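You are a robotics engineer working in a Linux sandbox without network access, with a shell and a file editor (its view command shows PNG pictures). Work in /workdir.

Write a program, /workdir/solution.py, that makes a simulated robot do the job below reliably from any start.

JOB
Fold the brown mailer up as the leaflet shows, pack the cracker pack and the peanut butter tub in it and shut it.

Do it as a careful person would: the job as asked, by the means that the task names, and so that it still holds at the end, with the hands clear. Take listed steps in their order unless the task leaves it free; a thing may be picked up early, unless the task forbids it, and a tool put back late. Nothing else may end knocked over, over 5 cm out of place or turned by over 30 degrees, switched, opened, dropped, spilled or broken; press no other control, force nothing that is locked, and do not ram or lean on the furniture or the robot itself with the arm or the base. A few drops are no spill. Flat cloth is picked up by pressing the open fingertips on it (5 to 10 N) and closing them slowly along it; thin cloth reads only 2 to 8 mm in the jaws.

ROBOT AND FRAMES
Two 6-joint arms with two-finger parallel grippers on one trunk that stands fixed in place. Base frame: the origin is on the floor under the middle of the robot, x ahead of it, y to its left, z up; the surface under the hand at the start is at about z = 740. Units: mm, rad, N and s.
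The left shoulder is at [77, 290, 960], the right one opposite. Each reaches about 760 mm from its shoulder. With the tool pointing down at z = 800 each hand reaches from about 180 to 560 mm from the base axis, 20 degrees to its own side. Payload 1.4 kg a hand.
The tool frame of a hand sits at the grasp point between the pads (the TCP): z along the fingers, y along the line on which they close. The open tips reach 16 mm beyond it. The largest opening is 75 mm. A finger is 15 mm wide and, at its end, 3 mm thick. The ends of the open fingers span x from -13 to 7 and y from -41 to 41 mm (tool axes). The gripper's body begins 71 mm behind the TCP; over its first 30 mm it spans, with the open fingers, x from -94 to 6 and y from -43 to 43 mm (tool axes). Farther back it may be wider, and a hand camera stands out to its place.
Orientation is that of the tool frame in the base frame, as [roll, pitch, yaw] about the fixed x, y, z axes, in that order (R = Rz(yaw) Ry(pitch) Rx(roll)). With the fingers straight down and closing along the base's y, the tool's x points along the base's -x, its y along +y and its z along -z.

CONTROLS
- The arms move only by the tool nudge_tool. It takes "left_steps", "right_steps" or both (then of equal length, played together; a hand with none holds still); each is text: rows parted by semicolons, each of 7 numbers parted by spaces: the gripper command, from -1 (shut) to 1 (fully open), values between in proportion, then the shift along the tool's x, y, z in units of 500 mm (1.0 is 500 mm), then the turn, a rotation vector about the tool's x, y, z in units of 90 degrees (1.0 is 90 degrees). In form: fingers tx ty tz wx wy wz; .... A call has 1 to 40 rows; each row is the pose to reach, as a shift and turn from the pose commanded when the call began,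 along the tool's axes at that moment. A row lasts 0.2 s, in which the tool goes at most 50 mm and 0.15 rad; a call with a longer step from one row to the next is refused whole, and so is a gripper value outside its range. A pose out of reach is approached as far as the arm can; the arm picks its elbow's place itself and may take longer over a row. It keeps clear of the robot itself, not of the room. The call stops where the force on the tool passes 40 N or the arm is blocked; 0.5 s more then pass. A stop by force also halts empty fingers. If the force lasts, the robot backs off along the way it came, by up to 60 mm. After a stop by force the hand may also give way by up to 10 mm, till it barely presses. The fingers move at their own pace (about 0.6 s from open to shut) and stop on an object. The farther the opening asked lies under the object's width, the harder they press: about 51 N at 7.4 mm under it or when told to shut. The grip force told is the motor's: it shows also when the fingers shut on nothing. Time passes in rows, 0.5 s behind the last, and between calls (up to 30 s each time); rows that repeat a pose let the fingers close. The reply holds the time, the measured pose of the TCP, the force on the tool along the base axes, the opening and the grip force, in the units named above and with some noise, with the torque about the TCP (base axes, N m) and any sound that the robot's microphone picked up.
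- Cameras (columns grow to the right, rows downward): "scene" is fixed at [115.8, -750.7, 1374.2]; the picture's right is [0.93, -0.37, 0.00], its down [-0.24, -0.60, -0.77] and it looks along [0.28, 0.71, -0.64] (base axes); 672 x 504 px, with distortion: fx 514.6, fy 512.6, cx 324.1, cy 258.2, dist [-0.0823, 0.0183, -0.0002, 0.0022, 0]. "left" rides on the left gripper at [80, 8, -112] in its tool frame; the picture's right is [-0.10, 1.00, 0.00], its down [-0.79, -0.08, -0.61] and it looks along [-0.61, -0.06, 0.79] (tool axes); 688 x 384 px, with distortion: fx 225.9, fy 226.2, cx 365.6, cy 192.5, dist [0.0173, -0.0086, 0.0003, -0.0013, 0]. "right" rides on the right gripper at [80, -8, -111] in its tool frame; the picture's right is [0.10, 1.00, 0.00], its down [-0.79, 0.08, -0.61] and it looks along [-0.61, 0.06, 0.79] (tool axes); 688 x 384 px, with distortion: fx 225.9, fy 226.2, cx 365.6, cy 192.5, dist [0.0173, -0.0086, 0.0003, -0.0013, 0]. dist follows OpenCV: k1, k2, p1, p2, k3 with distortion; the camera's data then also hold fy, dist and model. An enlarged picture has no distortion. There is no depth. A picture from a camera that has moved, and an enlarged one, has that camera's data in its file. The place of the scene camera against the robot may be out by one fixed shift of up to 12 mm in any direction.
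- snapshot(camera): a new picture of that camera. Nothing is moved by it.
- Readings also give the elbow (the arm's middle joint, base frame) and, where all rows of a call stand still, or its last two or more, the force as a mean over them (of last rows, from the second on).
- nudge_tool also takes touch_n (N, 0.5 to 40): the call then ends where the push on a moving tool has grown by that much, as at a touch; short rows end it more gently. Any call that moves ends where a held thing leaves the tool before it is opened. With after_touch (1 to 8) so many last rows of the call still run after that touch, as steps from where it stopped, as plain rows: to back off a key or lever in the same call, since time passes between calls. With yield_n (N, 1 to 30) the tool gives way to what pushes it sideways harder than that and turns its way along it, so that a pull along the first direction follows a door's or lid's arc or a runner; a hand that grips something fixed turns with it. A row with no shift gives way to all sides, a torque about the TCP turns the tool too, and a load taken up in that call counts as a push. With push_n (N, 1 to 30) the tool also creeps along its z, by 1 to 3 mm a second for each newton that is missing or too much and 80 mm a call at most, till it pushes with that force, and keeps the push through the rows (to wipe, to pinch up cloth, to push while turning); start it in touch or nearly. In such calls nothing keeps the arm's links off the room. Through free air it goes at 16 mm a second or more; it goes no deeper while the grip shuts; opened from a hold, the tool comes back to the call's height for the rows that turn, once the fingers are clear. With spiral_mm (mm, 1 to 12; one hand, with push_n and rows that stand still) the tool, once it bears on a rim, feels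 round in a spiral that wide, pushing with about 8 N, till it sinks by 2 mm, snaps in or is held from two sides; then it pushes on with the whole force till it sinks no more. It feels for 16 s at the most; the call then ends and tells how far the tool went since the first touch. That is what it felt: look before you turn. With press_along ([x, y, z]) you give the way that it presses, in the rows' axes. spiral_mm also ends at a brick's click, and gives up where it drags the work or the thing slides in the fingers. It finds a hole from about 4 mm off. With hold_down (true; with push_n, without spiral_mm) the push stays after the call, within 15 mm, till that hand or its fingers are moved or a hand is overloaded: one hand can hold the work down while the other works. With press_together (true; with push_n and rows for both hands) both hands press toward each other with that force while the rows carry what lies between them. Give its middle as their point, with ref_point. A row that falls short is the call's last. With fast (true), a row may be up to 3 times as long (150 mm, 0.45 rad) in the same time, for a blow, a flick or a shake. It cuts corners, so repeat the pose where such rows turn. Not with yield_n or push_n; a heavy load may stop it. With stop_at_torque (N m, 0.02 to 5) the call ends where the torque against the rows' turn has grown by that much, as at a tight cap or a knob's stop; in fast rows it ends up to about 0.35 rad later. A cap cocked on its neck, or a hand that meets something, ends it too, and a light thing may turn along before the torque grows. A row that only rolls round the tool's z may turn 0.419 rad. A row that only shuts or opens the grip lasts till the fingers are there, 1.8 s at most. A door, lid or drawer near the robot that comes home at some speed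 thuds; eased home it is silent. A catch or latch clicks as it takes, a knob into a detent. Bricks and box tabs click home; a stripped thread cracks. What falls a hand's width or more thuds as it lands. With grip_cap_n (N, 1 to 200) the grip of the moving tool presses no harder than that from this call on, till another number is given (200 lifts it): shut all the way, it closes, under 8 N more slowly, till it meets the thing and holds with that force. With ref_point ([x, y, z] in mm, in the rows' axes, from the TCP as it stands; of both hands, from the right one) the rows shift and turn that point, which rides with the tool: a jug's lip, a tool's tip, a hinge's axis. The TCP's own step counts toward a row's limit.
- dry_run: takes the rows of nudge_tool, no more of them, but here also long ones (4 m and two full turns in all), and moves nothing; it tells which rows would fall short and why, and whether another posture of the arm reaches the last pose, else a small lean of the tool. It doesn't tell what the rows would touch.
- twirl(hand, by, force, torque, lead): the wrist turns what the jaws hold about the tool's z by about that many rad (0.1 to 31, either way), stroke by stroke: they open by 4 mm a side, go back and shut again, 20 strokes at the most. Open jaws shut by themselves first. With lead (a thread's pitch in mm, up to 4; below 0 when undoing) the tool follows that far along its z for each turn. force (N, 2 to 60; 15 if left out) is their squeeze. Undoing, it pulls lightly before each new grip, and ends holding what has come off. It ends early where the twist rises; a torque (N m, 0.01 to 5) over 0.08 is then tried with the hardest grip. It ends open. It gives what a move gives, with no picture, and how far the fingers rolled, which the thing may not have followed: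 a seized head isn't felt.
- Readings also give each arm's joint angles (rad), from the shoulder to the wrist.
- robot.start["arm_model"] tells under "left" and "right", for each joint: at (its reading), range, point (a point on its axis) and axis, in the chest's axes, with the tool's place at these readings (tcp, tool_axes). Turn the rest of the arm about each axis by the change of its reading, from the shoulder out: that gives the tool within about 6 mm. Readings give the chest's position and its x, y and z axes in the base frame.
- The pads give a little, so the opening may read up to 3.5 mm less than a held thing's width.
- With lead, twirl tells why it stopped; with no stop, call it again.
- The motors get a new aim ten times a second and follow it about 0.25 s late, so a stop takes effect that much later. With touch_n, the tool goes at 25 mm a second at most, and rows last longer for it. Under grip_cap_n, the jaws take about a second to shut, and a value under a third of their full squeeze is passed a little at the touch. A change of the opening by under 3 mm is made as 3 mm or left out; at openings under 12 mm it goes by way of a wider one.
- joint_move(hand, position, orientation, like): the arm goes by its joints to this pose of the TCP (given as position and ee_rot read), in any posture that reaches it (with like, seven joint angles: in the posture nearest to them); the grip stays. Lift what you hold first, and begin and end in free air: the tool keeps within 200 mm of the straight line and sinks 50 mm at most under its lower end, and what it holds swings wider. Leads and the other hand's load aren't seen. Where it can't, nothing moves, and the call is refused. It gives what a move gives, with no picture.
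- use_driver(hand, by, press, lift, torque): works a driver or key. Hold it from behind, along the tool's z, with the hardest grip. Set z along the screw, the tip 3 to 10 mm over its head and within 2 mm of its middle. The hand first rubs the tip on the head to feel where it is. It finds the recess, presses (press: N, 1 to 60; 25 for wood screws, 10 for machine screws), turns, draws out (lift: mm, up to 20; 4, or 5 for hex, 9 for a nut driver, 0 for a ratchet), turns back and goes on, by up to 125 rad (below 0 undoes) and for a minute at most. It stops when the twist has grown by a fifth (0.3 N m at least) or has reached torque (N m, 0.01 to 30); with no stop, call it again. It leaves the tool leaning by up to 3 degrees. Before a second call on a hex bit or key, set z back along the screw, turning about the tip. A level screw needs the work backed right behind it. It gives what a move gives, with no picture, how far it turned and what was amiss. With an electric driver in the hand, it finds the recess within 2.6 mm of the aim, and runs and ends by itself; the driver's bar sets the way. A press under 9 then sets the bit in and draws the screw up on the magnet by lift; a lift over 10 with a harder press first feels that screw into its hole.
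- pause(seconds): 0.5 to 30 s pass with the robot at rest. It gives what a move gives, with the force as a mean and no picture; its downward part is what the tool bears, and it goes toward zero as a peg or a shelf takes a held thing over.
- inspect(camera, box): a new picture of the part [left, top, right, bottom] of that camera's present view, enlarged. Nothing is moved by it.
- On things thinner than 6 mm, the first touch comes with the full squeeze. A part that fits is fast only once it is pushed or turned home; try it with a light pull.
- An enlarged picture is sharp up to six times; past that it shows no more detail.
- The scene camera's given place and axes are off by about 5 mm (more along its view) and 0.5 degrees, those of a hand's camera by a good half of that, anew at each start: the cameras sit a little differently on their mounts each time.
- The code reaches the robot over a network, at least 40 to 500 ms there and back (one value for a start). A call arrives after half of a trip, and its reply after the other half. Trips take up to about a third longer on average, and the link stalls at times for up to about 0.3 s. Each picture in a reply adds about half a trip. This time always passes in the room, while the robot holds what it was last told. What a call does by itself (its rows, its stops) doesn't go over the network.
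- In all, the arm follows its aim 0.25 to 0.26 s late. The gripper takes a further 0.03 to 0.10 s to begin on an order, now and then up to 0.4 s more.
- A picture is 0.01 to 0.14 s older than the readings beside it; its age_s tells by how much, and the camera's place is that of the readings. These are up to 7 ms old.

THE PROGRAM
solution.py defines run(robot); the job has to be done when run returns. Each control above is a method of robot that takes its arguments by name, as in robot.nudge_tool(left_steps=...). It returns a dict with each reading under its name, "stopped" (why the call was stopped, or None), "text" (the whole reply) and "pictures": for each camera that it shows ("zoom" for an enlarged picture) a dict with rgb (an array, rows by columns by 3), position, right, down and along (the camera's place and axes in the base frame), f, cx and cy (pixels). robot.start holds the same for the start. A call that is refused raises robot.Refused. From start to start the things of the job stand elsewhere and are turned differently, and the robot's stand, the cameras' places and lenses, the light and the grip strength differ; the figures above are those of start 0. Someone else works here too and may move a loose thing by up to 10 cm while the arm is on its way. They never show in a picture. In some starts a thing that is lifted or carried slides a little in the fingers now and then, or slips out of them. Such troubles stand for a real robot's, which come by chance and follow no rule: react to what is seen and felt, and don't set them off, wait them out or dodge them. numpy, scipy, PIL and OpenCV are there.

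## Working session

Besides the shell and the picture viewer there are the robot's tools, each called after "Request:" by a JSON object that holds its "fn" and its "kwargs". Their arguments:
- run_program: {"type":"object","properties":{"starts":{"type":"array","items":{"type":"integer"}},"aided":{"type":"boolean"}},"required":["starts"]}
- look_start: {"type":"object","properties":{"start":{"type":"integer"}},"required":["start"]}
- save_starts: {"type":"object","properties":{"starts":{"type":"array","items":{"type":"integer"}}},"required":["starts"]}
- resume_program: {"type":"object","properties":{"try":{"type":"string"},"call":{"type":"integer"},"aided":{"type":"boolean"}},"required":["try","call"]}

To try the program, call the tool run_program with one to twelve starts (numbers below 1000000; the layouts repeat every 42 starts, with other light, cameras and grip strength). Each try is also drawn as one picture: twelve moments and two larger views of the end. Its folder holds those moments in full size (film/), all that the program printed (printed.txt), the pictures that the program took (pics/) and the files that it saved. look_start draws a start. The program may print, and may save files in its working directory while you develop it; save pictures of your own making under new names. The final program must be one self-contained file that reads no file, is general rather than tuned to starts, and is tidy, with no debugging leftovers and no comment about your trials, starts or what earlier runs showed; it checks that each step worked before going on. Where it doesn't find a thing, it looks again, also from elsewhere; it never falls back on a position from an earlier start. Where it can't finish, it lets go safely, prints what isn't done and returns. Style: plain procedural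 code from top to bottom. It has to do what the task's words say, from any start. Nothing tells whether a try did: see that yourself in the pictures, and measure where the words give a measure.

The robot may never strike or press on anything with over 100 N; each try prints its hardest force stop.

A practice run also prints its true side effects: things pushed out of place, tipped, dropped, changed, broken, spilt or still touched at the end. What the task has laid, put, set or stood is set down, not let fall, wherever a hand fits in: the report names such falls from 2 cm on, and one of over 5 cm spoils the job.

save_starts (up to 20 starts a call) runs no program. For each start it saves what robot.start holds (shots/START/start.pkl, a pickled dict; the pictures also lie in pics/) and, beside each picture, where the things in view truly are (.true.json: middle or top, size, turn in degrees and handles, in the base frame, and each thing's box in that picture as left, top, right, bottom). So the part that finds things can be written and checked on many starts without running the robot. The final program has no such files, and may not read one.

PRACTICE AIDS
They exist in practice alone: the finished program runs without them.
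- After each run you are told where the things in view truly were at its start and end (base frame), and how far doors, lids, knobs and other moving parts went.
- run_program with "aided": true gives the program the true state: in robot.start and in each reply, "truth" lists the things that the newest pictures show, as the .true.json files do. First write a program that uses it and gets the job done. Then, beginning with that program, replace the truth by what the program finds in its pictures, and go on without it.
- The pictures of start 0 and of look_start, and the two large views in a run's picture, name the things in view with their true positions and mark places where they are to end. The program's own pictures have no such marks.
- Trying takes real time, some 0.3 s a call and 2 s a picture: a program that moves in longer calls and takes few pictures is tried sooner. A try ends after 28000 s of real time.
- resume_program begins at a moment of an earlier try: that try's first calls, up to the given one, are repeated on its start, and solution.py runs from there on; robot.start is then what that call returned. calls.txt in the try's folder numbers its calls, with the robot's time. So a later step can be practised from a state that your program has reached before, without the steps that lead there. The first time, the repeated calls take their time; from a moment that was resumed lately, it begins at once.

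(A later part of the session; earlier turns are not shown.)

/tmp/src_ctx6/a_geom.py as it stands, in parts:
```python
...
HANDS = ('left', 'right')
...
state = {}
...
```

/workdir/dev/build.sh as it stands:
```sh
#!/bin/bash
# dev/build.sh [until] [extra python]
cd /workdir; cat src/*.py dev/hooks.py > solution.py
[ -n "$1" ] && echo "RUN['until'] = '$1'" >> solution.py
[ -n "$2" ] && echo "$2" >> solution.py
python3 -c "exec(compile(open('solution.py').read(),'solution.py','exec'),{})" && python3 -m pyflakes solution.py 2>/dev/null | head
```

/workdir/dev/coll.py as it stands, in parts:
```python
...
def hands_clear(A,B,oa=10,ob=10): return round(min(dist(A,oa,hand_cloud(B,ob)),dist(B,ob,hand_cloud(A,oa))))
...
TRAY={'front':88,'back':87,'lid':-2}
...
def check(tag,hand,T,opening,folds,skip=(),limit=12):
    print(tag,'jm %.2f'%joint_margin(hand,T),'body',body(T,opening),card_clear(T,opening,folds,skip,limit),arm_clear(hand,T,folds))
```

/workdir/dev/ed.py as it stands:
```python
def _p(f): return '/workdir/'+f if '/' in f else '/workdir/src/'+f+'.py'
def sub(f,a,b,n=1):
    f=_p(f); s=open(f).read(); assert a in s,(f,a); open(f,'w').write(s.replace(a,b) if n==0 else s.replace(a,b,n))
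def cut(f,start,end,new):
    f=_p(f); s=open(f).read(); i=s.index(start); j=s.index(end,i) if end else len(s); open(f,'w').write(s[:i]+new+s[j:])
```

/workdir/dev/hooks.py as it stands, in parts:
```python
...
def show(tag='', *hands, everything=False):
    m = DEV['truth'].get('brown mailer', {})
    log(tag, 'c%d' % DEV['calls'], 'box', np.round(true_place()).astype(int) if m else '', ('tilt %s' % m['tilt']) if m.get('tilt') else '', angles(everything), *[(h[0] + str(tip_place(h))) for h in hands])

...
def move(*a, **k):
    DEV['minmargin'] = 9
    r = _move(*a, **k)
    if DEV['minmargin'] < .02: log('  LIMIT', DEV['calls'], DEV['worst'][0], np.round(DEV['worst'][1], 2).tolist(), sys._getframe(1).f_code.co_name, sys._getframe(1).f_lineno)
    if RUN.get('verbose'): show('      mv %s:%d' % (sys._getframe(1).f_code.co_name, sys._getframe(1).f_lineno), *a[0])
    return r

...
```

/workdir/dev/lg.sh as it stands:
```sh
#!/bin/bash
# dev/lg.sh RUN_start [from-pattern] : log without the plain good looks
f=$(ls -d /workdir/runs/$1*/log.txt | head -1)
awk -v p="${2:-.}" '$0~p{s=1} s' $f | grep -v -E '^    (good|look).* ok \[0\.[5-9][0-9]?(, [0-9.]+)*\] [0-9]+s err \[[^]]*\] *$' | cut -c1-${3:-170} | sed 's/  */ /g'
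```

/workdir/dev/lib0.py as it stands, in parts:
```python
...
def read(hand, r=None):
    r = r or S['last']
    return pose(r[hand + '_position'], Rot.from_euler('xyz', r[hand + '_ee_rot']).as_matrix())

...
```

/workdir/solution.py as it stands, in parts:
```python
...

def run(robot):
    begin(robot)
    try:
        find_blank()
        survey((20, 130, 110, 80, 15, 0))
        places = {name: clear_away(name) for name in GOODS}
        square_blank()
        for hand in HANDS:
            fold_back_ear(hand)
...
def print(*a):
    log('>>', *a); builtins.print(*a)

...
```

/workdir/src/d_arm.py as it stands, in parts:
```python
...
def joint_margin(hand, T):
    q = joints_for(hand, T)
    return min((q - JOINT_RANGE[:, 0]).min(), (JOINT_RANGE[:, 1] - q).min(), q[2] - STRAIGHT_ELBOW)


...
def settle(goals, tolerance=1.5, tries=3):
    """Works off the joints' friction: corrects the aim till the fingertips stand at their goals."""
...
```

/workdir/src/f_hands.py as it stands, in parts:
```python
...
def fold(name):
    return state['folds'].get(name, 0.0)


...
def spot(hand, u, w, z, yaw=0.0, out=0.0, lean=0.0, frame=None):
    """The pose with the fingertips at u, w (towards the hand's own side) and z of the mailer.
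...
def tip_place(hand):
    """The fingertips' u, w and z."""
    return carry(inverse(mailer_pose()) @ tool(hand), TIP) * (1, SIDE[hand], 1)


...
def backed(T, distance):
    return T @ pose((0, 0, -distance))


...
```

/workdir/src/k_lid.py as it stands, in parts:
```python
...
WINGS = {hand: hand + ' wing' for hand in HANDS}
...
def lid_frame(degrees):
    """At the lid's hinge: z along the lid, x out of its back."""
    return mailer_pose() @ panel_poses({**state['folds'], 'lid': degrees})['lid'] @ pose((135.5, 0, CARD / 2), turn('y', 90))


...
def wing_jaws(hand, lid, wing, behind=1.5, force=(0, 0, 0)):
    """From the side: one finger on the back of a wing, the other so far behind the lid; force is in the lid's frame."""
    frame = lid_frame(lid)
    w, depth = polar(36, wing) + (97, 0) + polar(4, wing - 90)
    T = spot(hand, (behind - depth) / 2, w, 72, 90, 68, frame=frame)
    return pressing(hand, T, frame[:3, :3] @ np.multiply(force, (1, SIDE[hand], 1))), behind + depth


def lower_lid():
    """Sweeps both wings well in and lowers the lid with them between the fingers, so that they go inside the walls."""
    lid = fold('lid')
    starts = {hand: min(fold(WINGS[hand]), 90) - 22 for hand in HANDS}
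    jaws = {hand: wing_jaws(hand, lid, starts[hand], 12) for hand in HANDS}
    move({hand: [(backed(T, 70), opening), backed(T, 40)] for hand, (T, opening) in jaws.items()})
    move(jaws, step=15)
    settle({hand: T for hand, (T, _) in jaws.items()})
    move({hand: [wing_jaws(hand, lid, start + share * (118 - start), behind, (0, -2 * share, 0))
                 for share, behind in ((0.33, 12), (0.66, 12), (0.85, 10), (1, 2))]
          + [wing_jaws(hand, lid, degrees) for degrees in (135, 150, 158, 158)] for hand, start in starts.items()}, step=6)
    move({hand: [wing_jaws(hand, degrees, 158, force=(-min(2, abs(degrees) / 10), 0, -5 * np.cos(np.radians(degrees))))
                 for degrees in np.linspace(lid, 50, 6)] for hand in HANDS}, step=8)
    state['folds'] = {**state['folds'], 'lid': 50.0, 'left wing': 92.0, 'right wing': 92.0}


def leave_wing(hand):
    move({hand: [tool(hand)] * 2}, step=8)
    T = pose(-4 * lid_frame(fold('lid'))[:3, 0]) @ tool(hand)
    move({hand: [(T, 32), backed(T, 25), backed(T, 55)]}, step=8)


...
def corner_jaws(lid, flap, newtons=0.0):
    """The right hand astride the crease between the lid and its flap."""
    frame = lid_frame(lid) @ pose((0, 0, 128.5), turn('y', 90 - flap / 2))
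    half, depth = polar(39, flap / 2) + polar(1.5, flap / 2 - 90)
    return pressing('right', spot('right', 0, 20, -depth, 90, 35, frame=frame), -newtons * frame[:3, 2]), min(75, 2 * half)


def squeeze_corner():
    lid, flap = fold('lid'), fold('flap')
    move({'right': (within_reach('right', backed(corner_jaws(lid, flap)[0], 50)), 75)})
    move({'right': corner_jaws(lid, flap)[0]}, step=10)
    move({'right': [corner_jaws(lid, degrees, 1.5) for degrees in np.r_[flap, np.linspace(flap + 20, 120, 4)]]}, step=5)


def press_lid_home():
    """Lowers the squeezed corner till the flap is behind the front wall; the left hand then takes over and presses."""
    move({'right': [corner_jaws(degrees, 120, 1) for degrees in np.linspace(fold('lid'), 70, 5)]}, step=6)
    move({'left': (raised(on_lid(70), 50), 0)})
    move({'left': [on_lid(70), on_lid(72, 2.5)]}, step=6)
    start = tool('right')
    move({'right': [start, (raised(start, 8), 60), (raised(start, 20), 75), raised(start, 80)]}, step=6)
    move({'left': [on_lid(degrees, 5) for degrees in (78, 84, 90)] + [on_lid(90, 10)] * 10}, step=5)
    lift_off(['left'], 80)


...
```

Request:
{"fn": "resume_program", "kwargs": {"try": "073_start18", "call": 292, "aided": true}}

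```text
start 18: the program ran to its end; ended at 799 s after 71 calls; force stops 0; side effects: none; picture: runs/075_start18/film.png
truly, at the start (base frame, mm): brown mailer middle [443.0, 67.0, 741.0], turned -51.0 degrees; cracker pack middle [488.0, -254.0, 749.0], turned 137.0 degrees; brown mailer inside top [446.0, 69.0, 743.0], turned -51.0 degrees; peanut butter tub middle [482.0, 360.0, 752.0], turned -60.0 degrees; brown mailer front wall middle [364.0, 3.0, 741.0], turned to 0.0 degrees (shut 90.0, open 0.0); brown mailer left front ear middle [280.0, 109.0, 741.0], turned to -0.0 degrees (shut 90.0, open 0.0); brown mailer left wall top middle [329.0, 207.0, 741.0], turned to 0.0 degrees (shut 90.0, open 0.0); brown mailer right front ear middle [450.0, -101.0, 741.0], turned to -0.0 degrees (shut 90.0, open 0.0); brown mailer left outer wall middle [353.0, 178.0, 741.0], turned to 0.0 degrees (shut 90.0, open 0.0); brown mailer left inner wall middle [306.0, 237.0, 741.0], turned to 0.0 degrees (shut 90.0, open 0.0); brown mailer left back ear middle [435.0, 234.0, 741.0], turned to 0.0 degrees (shut 90.0, open 0.0); brown mailer right outer wall middle [532.0, -45.0, 741.0], turned to 0.0 degrees (shut 90.0, open 0.0); brown mailer right wall top middle [556.0, -74.0, 741.0], turned to 0.0 degrees (shut 90.0, open 0.0); brown mailer back wall middle [521.0, 130.0, 741.0], turned to -0.0 degrees (shut 90.0, open 0.0); brown mailer right inner wall middle [580.0, -103.0, 741.0], turned to 0.0 degrees (shut 90.0, open 0.0); brown mailer left lid wing middle [522.0, 289.0, 741.0], turned to 0.0 degrees (shut 90.0, open 0.0)
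truly, at the end (base frame, mm): brown mailer middle [399.0, 12.0, 741.0], turned -87.0 degrees; cracker pack middle [397.0, -13.0, 752.0], turned -88.0 degrees; peanut butter tub middle [397.0, 71.0, 755.0], turned -58.0 degrees; brown mailer left lid wing middle [390.0, 109.0, 825.0], turned to 89.3 degrees (shut 90.0, open 0.0); brown mailer left wall top middle [394.0, 117.0, 811.0], turned to 86.0 degrees (shut 90.0, open 0.0); brown mailer left outer wall middle [394.0, 120.0, 776.0], turned to 89.6 degrees (shut 90.0, open 0.0); brown mailer right lid wing middle [400.0, -86.0, 825.0], turned to 88.4 degrees (shut 90.0, open 0.0); brown mailer right wall top middle [405.0, -93.0, 811.0], turned to 86.6 degrees (shut 90.0, open 0.0); brown mailer left inner wall middle [394.0, 113.0, 777.0], turned to 93.4 degrees (shut 90.0, open 0.0); brown mailer right outer wall middle [405.0, -96.0, 776.0], turned to 89.6 degrees (shut 90.0, open 0.0); brown mailer right inner wall middle [404.0, -89.0, 777.0], turned to 92.8 degrees (shut 90.0, open 0.0); brown mailer tuck flap middle [325.0, 8.0, 880.0], turned to 36.3 degrees (shut 90.0, open 0.0); brown mailer lid middle [410.0, 12.0, 846.0], turned to 55.7 degrees (shut 90.0, open 0.0); brown mailer front wall middle [333.0, 9.0, 776.0], turned to 90.2 degrees (shut 90.0, open 0.0); brown mailer back wall middle [465.0, 15.0, 776.0], turned to 91.1 degrees (shut 90.0, open 0.0); orange t-shirt middle [415.0, -678.0, 768.0], its own corners (two of the hem, then the upper outer ends) [[417.0, -634.0, 742.0], [405.0, -704.0, 741.0], [481.0, -655.0, 751.0], [445.0, -604.0, 741.0]], the middle of its top edge [449.0, -622.0, 754.0], 19% lying open
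truly, parts that move: brown mailer front wall turns from 90 (shut) to 0 (open) degrees: 0 at the start, 0 to 90.2 on the way, 90.2 at the end; brown mailer left front ear turns from 90 (shut) to 0 (open) degrees: -0 at the start, -0 to 89.6 on the way, 89.6 at the end; brown mailer left wall top turns from 90 (shut) to 0 (open) degrees: 0 at the start, 0 to 86.1 on the way, 86 at the end; brown mailer right front ear turns from 90 (shut) to 0 (open) degrees: -0 at the start, -0 to -0 on the way, -0 at the end; brown mailer left outer wall turns from 90 (shut) to 0 (open) degrees: 0 at the start, 0 to 89.7 on the way, 89.6 at the end; brown mailer left inner wall turns from 90 (shut) to 0 (open) degrees: 0 at the start, 0 to 99 on the way, 93.4 at the end; brown mailer left back ear turns from 90 (shut) to 0 (open) degrees: 0 at the start, 0 to 89.6 on the way, 89.6 at the end; brown mailer right outer wall turns from 90 (shut) to 0 (open) degrees: 0 at the start, 0 to 89.7 on the way, 89.6 at the end
Not done: the lid does not stay shut
```

```bash
cd /workdir; dev/lg.sh 075_start18 . 200
```

```text
RESUMED /workdir/runs/073_start18/mark_292.pkl
 mv press_top:1275 c293 box [374 6 -3] l[ -2.4 104.3 141.3]
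 mv press_top:1276 c294 box [374 6 -3] l[ 0.9 101.9 88.9]
 mv settle:585 c295 box [374 6 -3] l[ -0.2 101.1 84.4]
 mv press_top:1279 c296 box [374 6 -3] lt=86 li=93 l[ -5.5 102. 67.5]
 mv lift_off:837 c297 box [374 6 -3] l[ -5.8 103. 133.6]
 mv stand_back:852 c298 box [374 6 -3] l[-98.4 164.7 199.9]
== press_top left t=642 c298 box [374 6 -3] F=89 B=89 lfe=90 lbe=90 lo=90 lt=86 li=93 rfe=90 rbe=90 ro=90 rt=80 ri=100
 mv press_top:1275 c299 box [374 6 -3] r[ -2.5 103.6 142.4]
 mv press_top:1276 c300 box [374 6 -3] r[ -0.3 101.7 88.1]
 mv settle:585 c301 box [374 6 -3] r[ 0.4 101.2 84.9]
 mv press_top:1279 c302 box [374 6 -3] rt=87 ri=93 r[ -1.8 101.2 70.5]
 mv lift_off:837 c303 box [374 6 -3] r[ -0.8 104.4 137.7]
 mv stand_back:852 c304 box [374 6 -3] r[-98.8 164.2 199.1]
== press_top right t=655 c304 box [374 6 -3] F=89 B=89 lfe=90 lbe=90 lo=90 lt=86 li=93 rfe=90 rbe=90 ro=90 rt=87 ri=93
 mv pinch:1503 c305 box [374 6 -3] l[ 68.7 180.7 188.7] r[ 69.5 179.6 184.7]
 mv pinch:1504 c306 box [374 6 -3] l[ 70.6 128.4 142.5] r[ 70.9 129.1 142.2]
 mv settle:585 c307 box [374 6 -3] l[ 70.6 128.2 141.2] r[ 69.6 127.7 140.4]
 mv shut_on_card:841 c308 box [373 7 -4] lw=2 l[ 70.1 128.4 140.2] r[ 69.2 127.9 138.3]
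 pinch -> True c308 box [373 7 -4] 
 mv bend_wings:1522 c310 box [373 7 -4] lw=48 l[ 46.7 120.6 140.8]
 mv bend_wings:1522 c312 box [374 8 -4] rw=45 r[ 45.3 117.6 139.9]
 mv bend_wings:1523 c313 box [375 6 -4] lw=63 rw=61 l[ 42.3 112.6 141.3] r[ 42.5 111.5 139.3]
 mv let_go:847 c314 box [375 6 -4] l[ 42.2 112.7 141.1] r[ 42.7 111.8 139.2]
 mv let_go:848 c315 box [375 7 -4] l[ 42.2 112.8 141.1] r[ 42.8 111.9 139.2]
 mv unpinch:1511 c316 box [375 7 -4] l[ 3.4 134.4 187.6] r[ 2.8 132.9 186.6]
 mv stand_back:852 c317 box [375 7 -4] l[-101.5 165.5 199. ] r[-100.7 165.4 199.5]
 look c319 lr ok [0.79] 1s err [-5.6 -1.1 0.1] T=-3(0) rt=80(87)!! ri=100(93)!! lt=80(86)!! li=100(93)!! lw=62(63) rw=61(61)
== bend_wings t=696 c319 box [375 7 -4] F=89 B=89 lfe=90 lbe=90 lo=90 lt=86 li=93 lw=63 rfe=90 rbe=90 ro=90 rt=87 ri=93 rw=61
 mv pinch:1503 c320 box [375 7 -4] r[ 77.2 128.2 264.1]
 mv pinch:1504 c321 box [375 7 -4] r[ 75.2 67.4 230.1]
 mv settle:585 c322 box [375 7 -4] r[ 73.8 68.8 225.6]
 mv settle:585 c323 box [375 7 -4] r[ 73.5 68.4 225.5]
 mv settle:585 c324 box [375 7 -4] r[ 74.5 68.3 226.4]
 mv shut_on_card:841 c325 box [375 7 -4] T=-2 r[ 75.4 67.9 226.5]
 pinch -> True c325 box [375 7 -4] 
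 mv bend_flap:1534 c327 box [375 9 -4] T=47 r[ 51.3 68.1 217.5]
 mv let_go:847 c328 box [375 9 -4] r[ 51. 67.9 217.2]
 mv let_go:848 c329 box [375 9 -4] r[ 51. 67.8 217.2]
 mv unpinch:1511 c330 box [375 9 -4] r[ 27.5 121. 243.6]
 mv stand_back:852 c331 box [375 9 -4] l[-101.8 164.8 198.7] r[-100.4 165.2 199.8]
 look c333 lr ok [0.81] 1s err [-6.4 -0.4 -0.1] T=46(46) rt=80(87)!! ri=100(93)!! lt=80(86)!! li=100(93)!!
== bend_flap t=724 c333 box [375 9 -4] F=90 B=90 T=46 lfe=90 lbe=90 lo=90 lt=86 li=93 lw=63 rfe=90 rbe=90 ro=90 rt=87 ri=93 rw=61
 LIMIT 334 left [-0.12, 0.71, 1.42, 1.46, 0.43, -2.05] lower_lid 1556
 mv lower_lid:1556 c334 box [375 9 -4] l[ 63.4 163.9 154.5] r[ 65.6 166.3 155.7]
 mv lower_lid:1557 c335 box [375 9 -4] l[ 63.9 128.2 138.6] r[ 64.9 127.4 142.5]
 mv settle:585 c336 box [375 9 -4] l[ 62.9 127.5 141.3]
 mv lower_lid:1559 c337 box [376 10 -4] lw=144 rw=145 l[ 61. 75. 139.4] r[ 63.3 73.9 140.9]
 mv lower_lid:1562 c338 box [370 10 -4] L=46 lw=147 l[ 13.9 73.7 103.1] r[ 14.5 73.2 104.8]
 lower_lid c338 box [370 10 -4] 
 mv leave_wing:1568 c339 box [370 10 -4] r[ 16. 74. 105.7]
 mv leave_wing:1570 c340 box [368 9 -5] rw=88 r[ -3.5 123.1 117.4]
 leave_wing right c340 box [368 9 -5] 
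 mv stand_back:852 c341 box [368 9 -5] B=91 r[-100.2 166.3 199.9]
 look c342 r ok [0.72] 0s err [-6.6 -0.1 -0.5] L=47(45) rt=80(87)!! ri=100(93)!! lt=80(86)!! li=100(93)!! lw=92(147)!!
 mv squeeze_corner:1588 c343 box [368 9 -5] r[-13.3 50.7 186.3]
 mv squeeze_corner:1589 c344 box [368 9 -5] r[-27.8 19.9 152.6]
 mv squeeze_corner:1590 c345 box [387 9 2] L=61 T=70 lw=151 r[-23.9 24.2 123.5]
 squeeze_corner c345 box [387 9 2] 
 mv leave_wing:1568 c346 box [388 10 2] T=67 l[17.7 78.2 93.9]
 mv leave_wing:1570 c347 box [393 10 2] L=63 T=60 lw=89 l[ -3.5 125.7 106.7]
 leave_wing left c347 box [393 10 2] 
 mv stand_back:852 c348 box [394 10 2] l[-101.1 164.7 198.4]
 mv press_lid_home:1595 c349 box [400 12 2] L=78 T=57 r[-30.3 20.9 92.2]
 mv press_lid_home:1596 c350 box [400 12 2] l[-12. 60.8 153.7]
 mv press_lid_home:1597 c351 box [400 12 2] l[-16.1 64. 95.3]
 mv press_lid_home:1599 c352 box [400 12 2] T=46 r[-30.4 21.8 169.8]
 mv press_lid_home:1600 c353 box [400 12 2] L=87 T=35 l[-18.8 65.4 73.5]
 mv lift_off:837 c354 box [399 12 3] L=56 T=36 l[-19.2 66.3 151. ]
 press_lid_home c354 box [399 12 3] 
 mv stand_back:852 c355 box [399 12 3] l[-97.9 164.5 199.8] r[-100.9 165.5 198.1]
 look c357 lr ok [0.46, 0.74] 5s err [-3.8 -1. -0.4] L=59(56) T=36(36) rt=80(87)!! ri=100(93)!! lt=80(86)!! li=100(93)!! lw=105(89)!! rw=97(88)!!
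>> Not done: the lid does not stay shut
 mv let_go:847 c358 box [399 12 3] l[-107.3 175.4 199.7] r[-157.7 150.7 198.5]
 mv let_go:848 c359 box [399 12 3] l[-107.4 175.4 199. ] r[-157.8 150.7 198.5]
 mv withdraw:1623 c360 box [399 12 3] l[-102.3 209.7 247. ]
 mv withdraw:1623 c361 box [399 12 3] r[-162.5 184.1 245.5]
 mv withdraw:1625 c362 box [399 12 3] l[-79.7 321.8 191.8]
 mv withdraw:1625 c363 box [399 12 3] r[-113.6 335.2 190.2]
```

```bash
cd /workdir; python3 dev/draw.py 075_start18 344,345,349 rq 1.1 "(0,0,90)"; python3 - <<'E'
import re
s=open('/workdir/runs/067_start16/solution.py').read()
print(s[s.rindex('def run(robot)'):])
E
grep -vE "^  " runs/067_start16/printed.txt | cut -c1-200 | sed 's/[FB][=~]..//g; s/[lr][fb]e[=~]..//g; s/[lr][oti][=~]..//g; s/  */ /g' | tail -30
```

```text
def run(robot):
    restore(robot,'066_start16','down')
    h,k='right','left'; DEV['done']={n:a for n,a in true_folds().items() if ' ' in n and 'wing' not in n}
    forget_mailer(true_place()+(-5,4,1.2),(2,2,1)); state['folds']=true_folds()
    move({h:(wing_jaws(h,55,172,1.5)[0],0),k:(pushing(k,wing_jaws(k,55,172,1.5)[0],(0,0,-8)),0)},step=8); show('back')
    move({h:[wing_jaws(h,55,a,8) for a in (160,140,120,100,80)]},step=8); show('open')
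    move({h:backed(aimed(h),40)},step=15)
    lid=55; flap=true_folds()['flap']
    G=corner_jaws(h,lid,flap)[0]
    move({h:[raised(aimed(h),70),(backed(G,50),75)]}); loosen(3,2); look(h,{'lid':5,'flap':5}); lid=state['folds']['lid']; flap=state['folds']['flap']
    G=corner_jaws(h,lid,flap)[0]
    move({h:G},step=10); show('corner',h)
    move({h:corner_jaws(h,lid,flap,press=1.5)},step=6); show('preload',h)
    for a in (60,75,90,105,120):
        move({h:corner_jaws(h,lid,a,press=1.5)},step=5); show('flap %s'%a,h)
    mark('corner')
    move({k:[tool(k)]*2},step=8)
    move({k:[wing_jaws(k,lid,a,8) for a in (160,140,120,100,80)]},step=8); show('open')
    move({k:backed(aimed(k),40)},step=15); move({k:raised(aimed(k),70)})
    for l in (60,65,70):
        move({h:corner_jaws(h,l,120,press=1)},step=6); show('lid %s'%l,h)
    peek(); mark('tucked')
    def on_lid(l,s=85): return spot(k,*carry(inverse(mailer_pose())@lid_frame(l),(1.5,60,s)),20,25,10)
    move({k:(raised(on_lid(70),50),0)}); move({k:[on_lid(70),pushing(k,on_lid(72),(0,0,-2.5))]},step=6); show('holds',k)
    move({h:[tool(h),(raised(tool(h),8),60),(raised(tool(h),20),75),raised(tool(h),80)]},step=6); show('free',k)
    for l in (78,84,90):
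        move({k:pushing(k,on_lid(l),(0,0,-5))},step=5); show('press %s'%l,k)
    move({k:[pushing(k,on_lid(90),(0,0,-10))]*10},step=5); show('press',k)
    lift_off([k],80); peek('shut'); state['robot'].pause(seconds=20); peek('later')

back c309 box [402. -28. 4.] L=57 T=44 lw=172 rw=172
open c310 box [404. -30. 5.] L=58 T=44 lw=172 rw=103
corner c314 box [405. -30. 5.] L=58 T=45 lw=172 rw=103 r[-43.4 21. 128.1]
preload c315 box [405. -30. 5.] L=58 T=47 lw=172 rw=103 r[-42.9 20.3 127. ]
flap 60 c316 box [405. -30. 5.] L=58 T=63 lw=172 rw=103 r[-41.9 20.1 121.3]
flap 75 c317 box [405. -30. 5.] L=59 T=77 lw=172 rw=103 r[-40.6 18.8 117.5]
flap 90 c318 box [405. -30. 5.] L=59 T=90 lw=172 rw=103 r[-38.3 18. 115.2]
flap 105 c319 box [405. -31. 6.] L=59 T=103 lw=172 rw=103 r[-35.2 18.3 112.6]
flap 120 c320 box [406. -31. 6.] tilt 1 L=61 T=115 lw=172 rw=103 r[-31.2 18.6 112.6]
MARK corner call 320 t=562
open c322 box [418. -11. 15.] L=63 T=94 lw=116 rw=103
lid 60 c325 box [408. 36. 24.] L=66 T=71 lw=103 rw=103 r[-25.8 14.7 113.3]
lid 65 c326 box [410. 35. 25.] L=70 T=71 lw=103 rw=103 r[-27.3 17.8 103.6]
lid 70 c327 box [410. 35. 25.] L=74 T=71 lw=103 rw=103 r[-29.8 17.5 94.3]
PEEK c328 box [410. 35. 25.] L=74 T=71 lw=103 rw=103
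MARK tucked call 328 t=572
holds c330 box [410. 35. 25.] L=76 T=66 lw=103 rw=103 l[-14.4 60.7 97.4]
free c331 box [410. 35. 25.] L=76 T=65 lw=103 rw=103 l[-14.5 60.5 97.5]
press 78 c332 box [406. 39. 25.] L=84 T=64 lw=103 rw=103 l[-20.9 66.9 82.7]
press 84 c333 box [406. 39. 25.] L=86 T=56 lw=103 rw=103 l[-21.2 66.5 79.3]
press 90 c334 box [406. 39. 25.] L=87 T=53 lw=103 rw=103 l[-21.9 66.1 77.3]
press c335 box [406. 39. 25.] L=87 T=47 lw=103 rw=103 l[-22.1 67. 76. ]
PEEK shut c337 box [400. 37. 26.] L=55 T=52 lw=103 rw=103
PEEK later c339 box [400. 37. 26.] L=55 T=52 lw=103 rw=103
```

View /tmp/a.png

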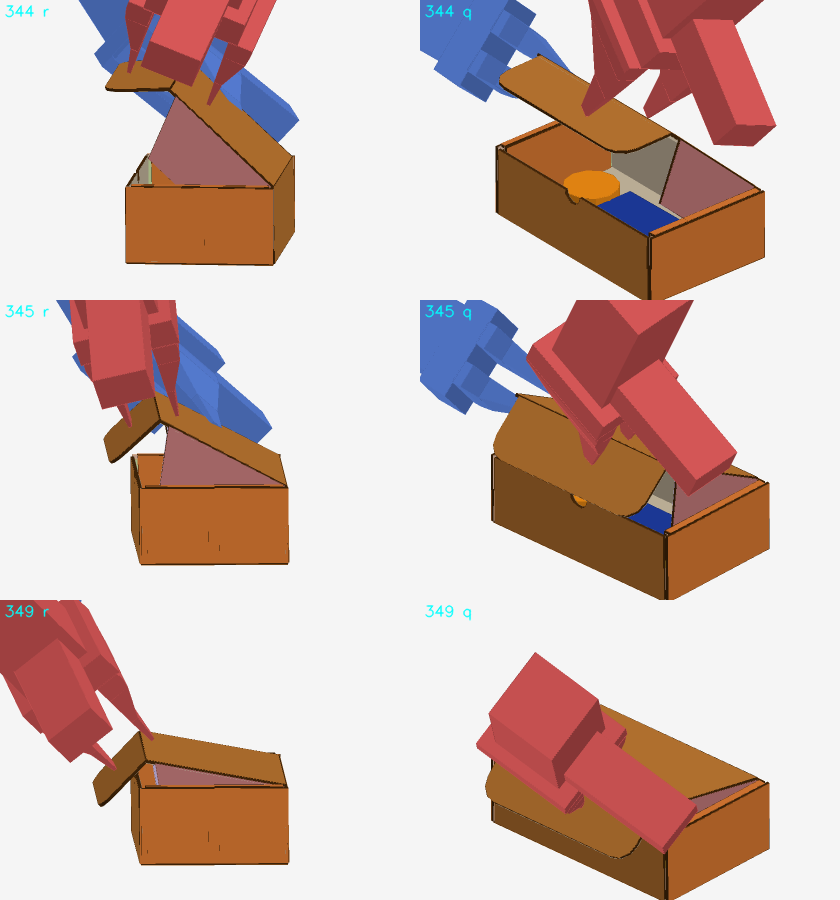

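```bash
cd /workdir
cat > /tmp/q.py <<'E'
import sys; sys.path.insert(0,'/workdir/dev')
from coll import *
def wj(hand,lid,s,out,op,lift=0):
    frame=lid_frame(lid)
    return spot(hand,lift,66,s,90,out,frame=frame)
for x0 in (370,):
  state['x'][66]=x0
  F={**TRAY,'back':89,'lid':0}
  state['folds']=F
  for s,out in ((72,68),(85,68),(92,68),(85,60),(85,75)):
    for L in (0,50,68):
      G={**F,'lid':L,'flap':45 if L<60 else 118,'left wing':172,'right wing':90}
      T=wj('left',L,s,out,6,-1.5)
      check('s%d out%d L%d'%(s,out,L),'left',T,6,G,skip=('lid','left wing'),limit=25)
      if L>0: print('     hands',[hands_clear(T,corner_jaws(L,f)[0],6,corner_jaws(L,f)[1]) for f in (45,80,120)], 'jm right %.2f'%joint_margin('right',corner_jaws(L,120)[0]))
E
python3 /tmp/q.py; grep -vE "^  " runs/068_start16/printed.txt | cut -c1-200 | sed 's/[FB][=~]..//g; s/[lr][fb]e[=~]..//g; s/[lr][oti][=~]..//g; s/  */ /g' | tail -16
```

```text
s72 out68 L0 jm 0.40 body 411 {'flap': 5} {}
s72 out68 L50 jm 0.33 body 308 {'flap': 5} {}
     hands [69, 69, 68] jm right 0.82
s72 out68 L68 jm -0.28 body 224 {'flap': 2, 'left front ear': 22, 'left outer': 13, 'left top': 12, 'left inner': 13} {}
     hands [69, 69, 68] jm right 0.49
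s85 out68 L0 jm 0.40 body 412 {'flap': 1} {}
s85 out68 L50 jm 0.29 body 305 {'flap': 1} {}
     hands [70, 73, 71] jm right 0.82
s85 out68 L68 jm -0.32 body 223 {'flap': -1, 'left front ear': 25, 'left outer': 17, 'left top': 16, 'left inner': 17} {}
     hands [70, 73, 71] jm right 0.49
s92 out68 L0 jm 0.40 body 412 {'flap': 0} {}
s92 out68 L50 jm 0.27 body 311 {'flap': 0} {}
     hands [70, 72, 68] jm right 0.82
s92 out68 L68 jm -0.35 body 216 {'flap': -3, 'left outer': 19, 'left top': 19, 'left inner': 19} {}
     hands [70, 72, 68] jm right 0.49
s85 out60 L0 jm 0.54 body 412 {'flap': -4} {}
s85 out60 L50 jm 0.27 body 305 {'flap': -4} {}
     hands [68, 65, 62] jm right 0.82
s85 out60 L68 jm -0.31 body 215 {'flap': -6, 'left front ear': 25, 'left outer': 18, 'left top': 18, 'left inner': 18} {}
     hands [68, 65, 62] jm right 0.49
s85 out75 L0 jm 0.28 body 411 {'flap': 7} {}
s85 out75 L50 jm 0.28 body 308 {'flap': 7} {}
     hands [73, 74, 72] jm right 0.82
s85 out75 L68 jm -0.32 body 220 {'flap': 3, 'left front ear': 25, 'left outer': 14, 'left top': 14, 'left inner': 15} {}
     hands [73, 74, 72] jm right 0.49
50 c321 box [416. -37. 8.] L=53 T=114 lw=172 rw=103
open c323 box [417. -37. 7.] L=53 T=113 lw=103 rw=103
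lid 56 c325 box [419. -34. 7.] L=60 T=111 lw=103 rw=103 r[-21.8 22.1 113.8]
lid 62 c326 box [419. -33. 7.] L=65 T=110 lw=103 rw=103 r[-25.7 21.8 104.9]
lid 66 c327 box [420. -33. 7.] L=68 T=108 lw=103 rw=103 r[-28.1 21.4 100.5]
lid 70 c328 box [422. -31. 7.] L=71 T=105 lw=103 rw=103 r[-29. 20. 94.1]
PEEK c329 box [422. -31. 7.] L=71 T=105 lw=103 rw=103
MARK tucked call 329 t=576
holds c331 box [424. -31. 7.] L=76 T=100 lw=103 rw=103 l[-14.3 59.2 98.7]
free c332 box [424. -31. 7.] L=77 T=100 lw=103 rw=103 l[-14.5 59.1 98. ]
press 78 c333 box [420. -26. 7.] L=86 T=94 lw=103 rw=103 l[-20.6 65. 81.1]
press 84 c334 box [420. -26. 7.] L=90 T=90 lw=103 rw=103 l[-20.9 65. 73.4]
press 90 c335 box [420. -26. 7.] L=91 T=89 lw=103 rw=103 l[-21.4 65.2 70.1]
press c336 box [420. -26. 7.] L=91 T=89 lw=103 rw=103 l[-21.3 66.1 68.9]
PEEK shut c338 box [420. -26. 7.] L=91 T=89 lw=103 rw=103
PEEK later c340 box [420. -26. 7.] L=91 T=89 lw=103 rw=103
```

```bash
cd /workdir; python3 - <<'E'
exec(open('/workdir/dev/ed.py').read())
cut('k_lid','def lower_lid():','def leave_wing(','''def holding_lid(lid):
    """The right hand holds its wing well in; the left one clamps its wing flat, which gives it a firm hold on the lid."""
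    force = (-min(2, abs(lid) / 10), 0, -5 * np.cos(np.radians(lid)))
    return {'left': (wing_jaws('left', lid, 172, force=force)[0], 0), 'right': wing_jaws('right', lid, 158, force=force)}


def lower_lid():
    """Sweeps both wings in and lowers the lid with them between the fingers, so that they go inside the walls."""
    lid = fold('lid')
    starts = {hand: min(fold(WINGS[hand]), 90) - 22 for hand in HANDS}
    jaws = {hand: wing_jaws(hand, lid, starts[hand], 12) for hand in HANDS}
    move({hand: [(backed(T, 70), opening), backed(T, 40)] for hand, (T, opening) in jaws.items()})
    move(jaws, step=15)
    settle({hand: T for hand, (T, _) in jaws.items()})
    move({hand: [wing_jaws(hand, lid, start + share * (118 - start), behind, (0, -2 * share, 0))
                 for share, behind in ((0.33, 12), (0.66, 12), (0.85, 10), (1, 2))]
          + [wing_jaws(hand, lid, degrees, force=(0, -1, 0)) for degrees in (135, 150, 158)] + [holding_lid(lid)[hand]] * 4
          for hand, start in starts.items()}, step=6, grip_cap_n=200)
    move({hand: [holding_lid(degrees)[hand] for degrees in np.linspace(lid, 50, 6)] for hand in HANDS}, step=8)
    state['folds'] = {**state['folds'], 'lid': 50.0, 'left wing': 172.0, 'right wing': 90.0}


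''')
sub('k_lid',"    move({hand: [(T, 32), backed(T, 25), backed(T, 55)]}, step=8)\n","    move({hand: [(T, 30), backed(T, 25), backed(T, 55)]}, step=8)\n    state['folds'] = {**state['folds'], WINGS[hand]: min(fold(WINGS[hand]), 103.0)}\n")
sub('k_lid',"""    move({'right': [corner_jaws(degrees, 120, 1) for degrees in np.linspace(fold('lid'), 70, 5)]}, step=6)
""","""    for degrees in np.linspace(fold('lid'), 70, 5): move({'right': corner_jaws(degrees, 120, 1)}, step=6)
""")
sub('k_lid',"""    move({'right': [corner_jaws(lid, degrees, 1.5) for degrees in np.r_[flap, np.linspace(flap + 20, 120, 4)]]}, step=5)
""","""    for degrees in np.r_[flap, np.linspace(flap + 15, 120, 5)]: move({'right': corner_jaws(lid, degrees, 1.5)}, step=5)
""")
sub('dev/hooks.py',"*[(h[0] + str(tip_place(h))) for h in hands])","*[(h[0] + str(tip_place(h)) + ' %.1f/%.0fN' % (state['reply'][h + '_opening'], state['reply'][h + '_grip_force'])) for h in hands])")
E
dev/build.sh "" "RUN['verbose']=1"
```

```text
(no output)
```

Request:
{"fn": "resume_program", "kwargs": {"try": "075_start18", "call": 333, "aided": true}}

```text
start 18: the program ran to its end; ended at 813 s after 45 calls; force stops 0; side effects: none; picture: runs/076_start18/film.png
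truly, at the start (base frame, mm): brown mailer middle [443.0, 67.0, 741.0], turned -51.0 degrees; cracker pack middle [488.0, -254.0, 749.0], turned 137.0 degrees; brown mailer inside top [446.0, 69.0, 743.0], turned -51.0 degrees; peanut butter tub middle [482.0, 360.0, 752.0], turned -60.0 degrees; brown mailer front wall middle [364.0, 3.0, 741.0], turned to 0.0 degrees (shut 90.0, open 0.0); brown mailer left front ear middle [280.0, 109.0, 741.0], turned to -0.0 degrees (shut 90.0, open 0.0); brown mailer left wall top middle [329.0, 207.0, 741.0], turned to 0.0 degrees (shut 90.0, open 0.0); brown mailer right front ear middle [450.0, -101.0, 741.0], turned to -0.0 degrees (shut 90.0, open 0.0); brown mailer left outer wall middle [353.0, 178.0, 741.0], turned to 0.0 degrees (shut 90.0, open 0.0); brown mailer left inner wall middle [306.0, 237.0, 741.0], turned to 0.0 degrees (shut 90.0, open 0.0); brown mailer left back ear middle [435.0, 234.0, 741.0], turned to 0.0 degrees (shut 90.0, open 0.0); brown mailer right outer wall middle [532.0, -45.0, 741.0], turned to 0.0 degrees (shut 90.0, open 0.0); brown mailer right wall top middle [556.0, -74.0, 741.0], turned to 0.0 degrees (shut 90.0, open 0.0); brown mailer back wall middle [521.0, 130.0, 741.0], turned to -0.0 degrees (shut 90.0, open 0.0); brown mailer right inner wall middle [580.0, -103.0, 741.0], turned to 0.0 degrees (shut 90.0, open 0.0); brown mailer left lid wing middle [522.0, 289.0, 741.0], turned to 0.0 degrees (shut 90.0, open 0.0)
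truly, at the end (base frame, mm): brown mailer middle [393.0, 7.0, 741.0], turned -90.0 degrees; cracker pack middle [393.0, -18.0, 752.0], turned -89.0 degrees; brown mailer left wall top middle [393.0, 112.0, 811.0], turned to 86.0 degrees (shut 90.0, open 0.0); brown mailer right wall top middle [393.0, -98.0, 811.0], turned to 86.5 degrees (shut 90.0, open 0.0); brown mailer left outer wall middle [393.0, 115.0, 776.0], turned to 89.6 degrees (shut 90.0, open 0.0); brown mailer left lid wing middle [389.0, 96.0, 801.0], turned to 108.3 degrees (shut 90.0, open 0.0); brown mailer right lid wing middle [388.0, -91.0, 799.0], turned to 88.9 degrees (shut 90.0, open 0.0); brown mailer right outer wall middle [393.0, -102.0, 776.0], turned to 89.6 degrees (shut 90.0, open 0.0); brown mailer tuck flap middle [331.0, 7.0, 807.0], turned to 100.0 degrees (shut 90.0, open 0.0); brown mailer lid middle [395.0, 7.0, 825.0], turned to 76.6 degrees (shut 90.0, open 0.0); brown mailer front wall middle [326.0, 7.0, 776.0], turned to 89.3 degrees (shut 90.0, open 0.0); brown mailer back wall middle [459.0, 7.0, 776.0], turned to 91.0 degrees (shut 90.0, open 0.0); orange t-shirt middle [415.0, -678.0, 768.0], its own corners (two of the hem, then the upper outer ends) [[417.0, -634.0, 742.0], [405.0, -704.0, 741.0], [481.0, -655.0, 751.0], [445.0, -604.0, 741.0]], the middle of its top edge [449.0, -622.0, 754.0], 19% lying open
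truly, parts that move: brown mailer front wall turns from 90 (shut) to 0 (open) degrees: 0 at the start, 0 to 89.5 on the way, 89.3 at the end; brown mailer left front ear turns from 90 (shut) to 0 (open) degrees: -0 at the start, -0 to 89.6 on the way, 89.6 at the end; brown mailer left wall top turns from 90 (shut) to 0 (open) degrees: 0 at the start, 0 to 86.1 on the way, 86 at the end; brown mailer right front ear turns from 90 (shut) to 0 (open) degrees: -0 at the start, -0 to -0 on the way, -0 at the end; brown mailer left outer wall turns from 90 (shut) to 0 (open) degrees: 0 at the start, 0 to 89.7 on the way, 89.6 at the end; brown mailer left inner wall turns from 90 (shut) to 0 (open) degrees: 0 at the start, 0 to 99 on the way, 93.4 at the end; brown mailer left back ear turns from 90 (shut) to 0 (open) degrees: 0 at the start, 0 to 89.6 on the way, 89.6 at the end; brown mailer right outer wall turns from 90 (shut) to 0 (open) degrees: 0 at the start, 0 to 89.7 on the way, 89.6 at the end
The mailer is folded, packed and shut.
```

```bash
cd /workdir; dev/lg.sh 076_start18 . 200 | grep -v withdraw
```

```text
RESUMED /workdir/runs/075_start18/mark_333.pkl
 LIMIT 334 left [-0.12, 0.71, 1.42, 1.46, 0.43, -2.05] lower_lid 1562
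 mv lower_lid:1562 c334 box [375 9 -4] l[ 63.9 164.5 154.3] 32.6/0N r[ 66.6 166.6 158.7] 31.9/0N
 mv lower_lid:1563 c335 box [375 9 -4] l[ 63.1 128.5 139.8] 32.6/0N r[ 65.1 128.2 142.8] 31.9/0N
 mv settle:585 c336 box [375 9 -4] l[ 63.2 126.5 140.7] 32.6/0N
 mv settle:585 c337 box [375 9 -4] l[ 62.1 126.8 140.9] 32.6/0N
 mv settle:585 c338 box [375 9 -4] l[ 64. 126.7 143. ] 32.6/0N
 mv lower_lid:1565 c339 box [374 12 -2] T=45 lw=172 rw=142 l[ 62.3 71.3 138.8] 5.6/49N r[ 63.8 72.8 136. ] 18.5/2N
 mv lower_lid:1569 c340 box [377 8 -2] L=49 l[ 11.5 67.2 112.7] 5.6/49N r[ 21.1 77.3 104.9] 18.7/3N
 lower_lid c340 box [377 8 -2] 
 mv leave_wing:1574 c341 box [377 8 -2] r[ 22.5 78.2 105.5] 18.7/2N
 mv leave_wing:1576 c342 box [377 6 -2] rw=88 r[ -0.4 125.6 117.7] 29.7/0N
 leave_wing right c342 box [377 6 -2] 
 mv stand_back:852 c343 box [377 6 -2] B=91 r[-99.9 165.3 199.4] 0.0/42N
 look c344 r ok [0.7] 0s err [-4.8 2.4 -0.8] L=51(49) rt=80(87)!! ri=100(93)!! lt=80(86)!! li=100(93)!!
 mv squeeze_corner:1595 c345 box [378 5 -2] r[-22.6 49.2 178.9] 75.1/0N
 mv squeeze_corner:1596 c346 box [378 6 -2] r[-32.6 21.1 146.1] 75.1/0N
 mv squeeze_corner:1597 c347 box [378 6 -2] T=47 r[-32.7 21.2 145.7] 75.1/0N
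 mv squeeze_corner:1597 c348 box [378 6 -2] T=64 r[-31.1 20.4 139.5] 69.1/1N
 mv squeeze_corner:1597 c349 box [378 6 -2] T=74 r[-31.7 16.9 136.7] 63.4/1N
 mv squeeze_corner:1597 c350 box [378 6 -2] T=85 r[-30.4 15.9 134.4] 56.3/0N
 mv squeeze_corner:1597 c351 box [379 6 -2] T=99 r[-26.5 15.7 131.1] 49.3/1N
 mv squeeze_corner:1597 c352 box [382 6 -1] T=114 r[-19.8 15.2 128.9] 41.6/2N
 squeeze_corner c352 box [382 6 -1] 
 mv leave_wing:1574 c353 box [382 6 -1] l[ 12.1 66.4 112.1] 5.6/49N
 mv leave_wing:1576 c354 box [384 5 -1] L=50 T=112 lw=103 l[ -5.1 116.5 121.3] 30.4/0N
 leave_wing left c354 box [384 5 -1] 
 mv stand_back:852 c355 box [384 5 -1] l[-102. 165.4 199. ] 0.0/46N
 mv press_lid_home:1602 c356 box [384 6 -1] r[-19.2 16. 128.2] 41.8/3N
 mv press_lid_home:1602 c357 box [388 6 -1] L=56 r[-19.9 15.9 120.4] 41.8/3N
 STOP 358 press_lid_home<shut_lid in row 2 (right hand): the held thing left the tool; the commanded pose 
 mv press_lid_home:1602 c359 box [389 7 -1] L=59 T=110 r[-23.9 14.2 115.1] 41.6/2N
 mv press_lid_home:1602 c360 box [390 7 -1] L=64 T=108 r[-28. 13.9 106.8] 41.8/3N
 mv press_lid_home:1602 c361 box [391 7 -1] L=68 r[-28.3 15.3 97.9] 41.8/3N
 mv press_lid_home:1603 c362 box [391 7 -1] l[-12.9 60.1 151.9] 0.0/46N
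 STOP 363 press_lid_home<shut_lid in row 12 (right hand): the held thing left the tool; the commanded pose
 mv press_lid_home:1604 c364 box [393 7 0] L=70 T=103 l[ -8.4 58.2 105.6] 0.0/46N
 mv press_lid_home:1606 c365 box [393 7 0] r[-28. 17.8 171.9] 75.1/0N
 mv press_lid_home:1607 c366 box [393 7 0] L=77 T=100 lw=107 l[-13.1 59.5 91. ] 0.0/46N
 mv lift_off:837 c367 box [393 7 0] lw=108 l[-15.3 60.8 166.5] 0.0/46N
 press_lid_home c367 box [393 7 0] 
 mv stand_back:852 c368 box [393 7 0] l[-99.5 165.6 198.6] 0.0/46N r[-99.6 165.5 197.6] 0.0/41N
 look c372 lr ok [0.67] 2s err [-5.4 -1.4 -0.2] L=96(77)!! T=91(100)!! rt=80(86)!! ri=100(93)!! lt=80(86)!! li=100(93)!! lw=77(108)!! rw=77(89)!!
== shut_lid t=798 c372 box [393 7 0] F=89 B=91 L=77 T=100 lfe=90 lbe=90 lo=90 lt=86 li=93 lw=108 rfe=90 rbe=90 ro=90 rt=86 ri=93 rw=89
>> The mailer is folded, packed and shut.
 mv let_go:847 c373 box [393 7 0] l[-107.1 172.4 198.7] 0.0/46N r[-123.2 157. 198.8] 0.0/41N
 mv let_go:848 c374 box [393 7 0] l[-107.2 172.2 198.7] 36.0/0N r[-122.9 157.5 198.8] 36.0/0N
```

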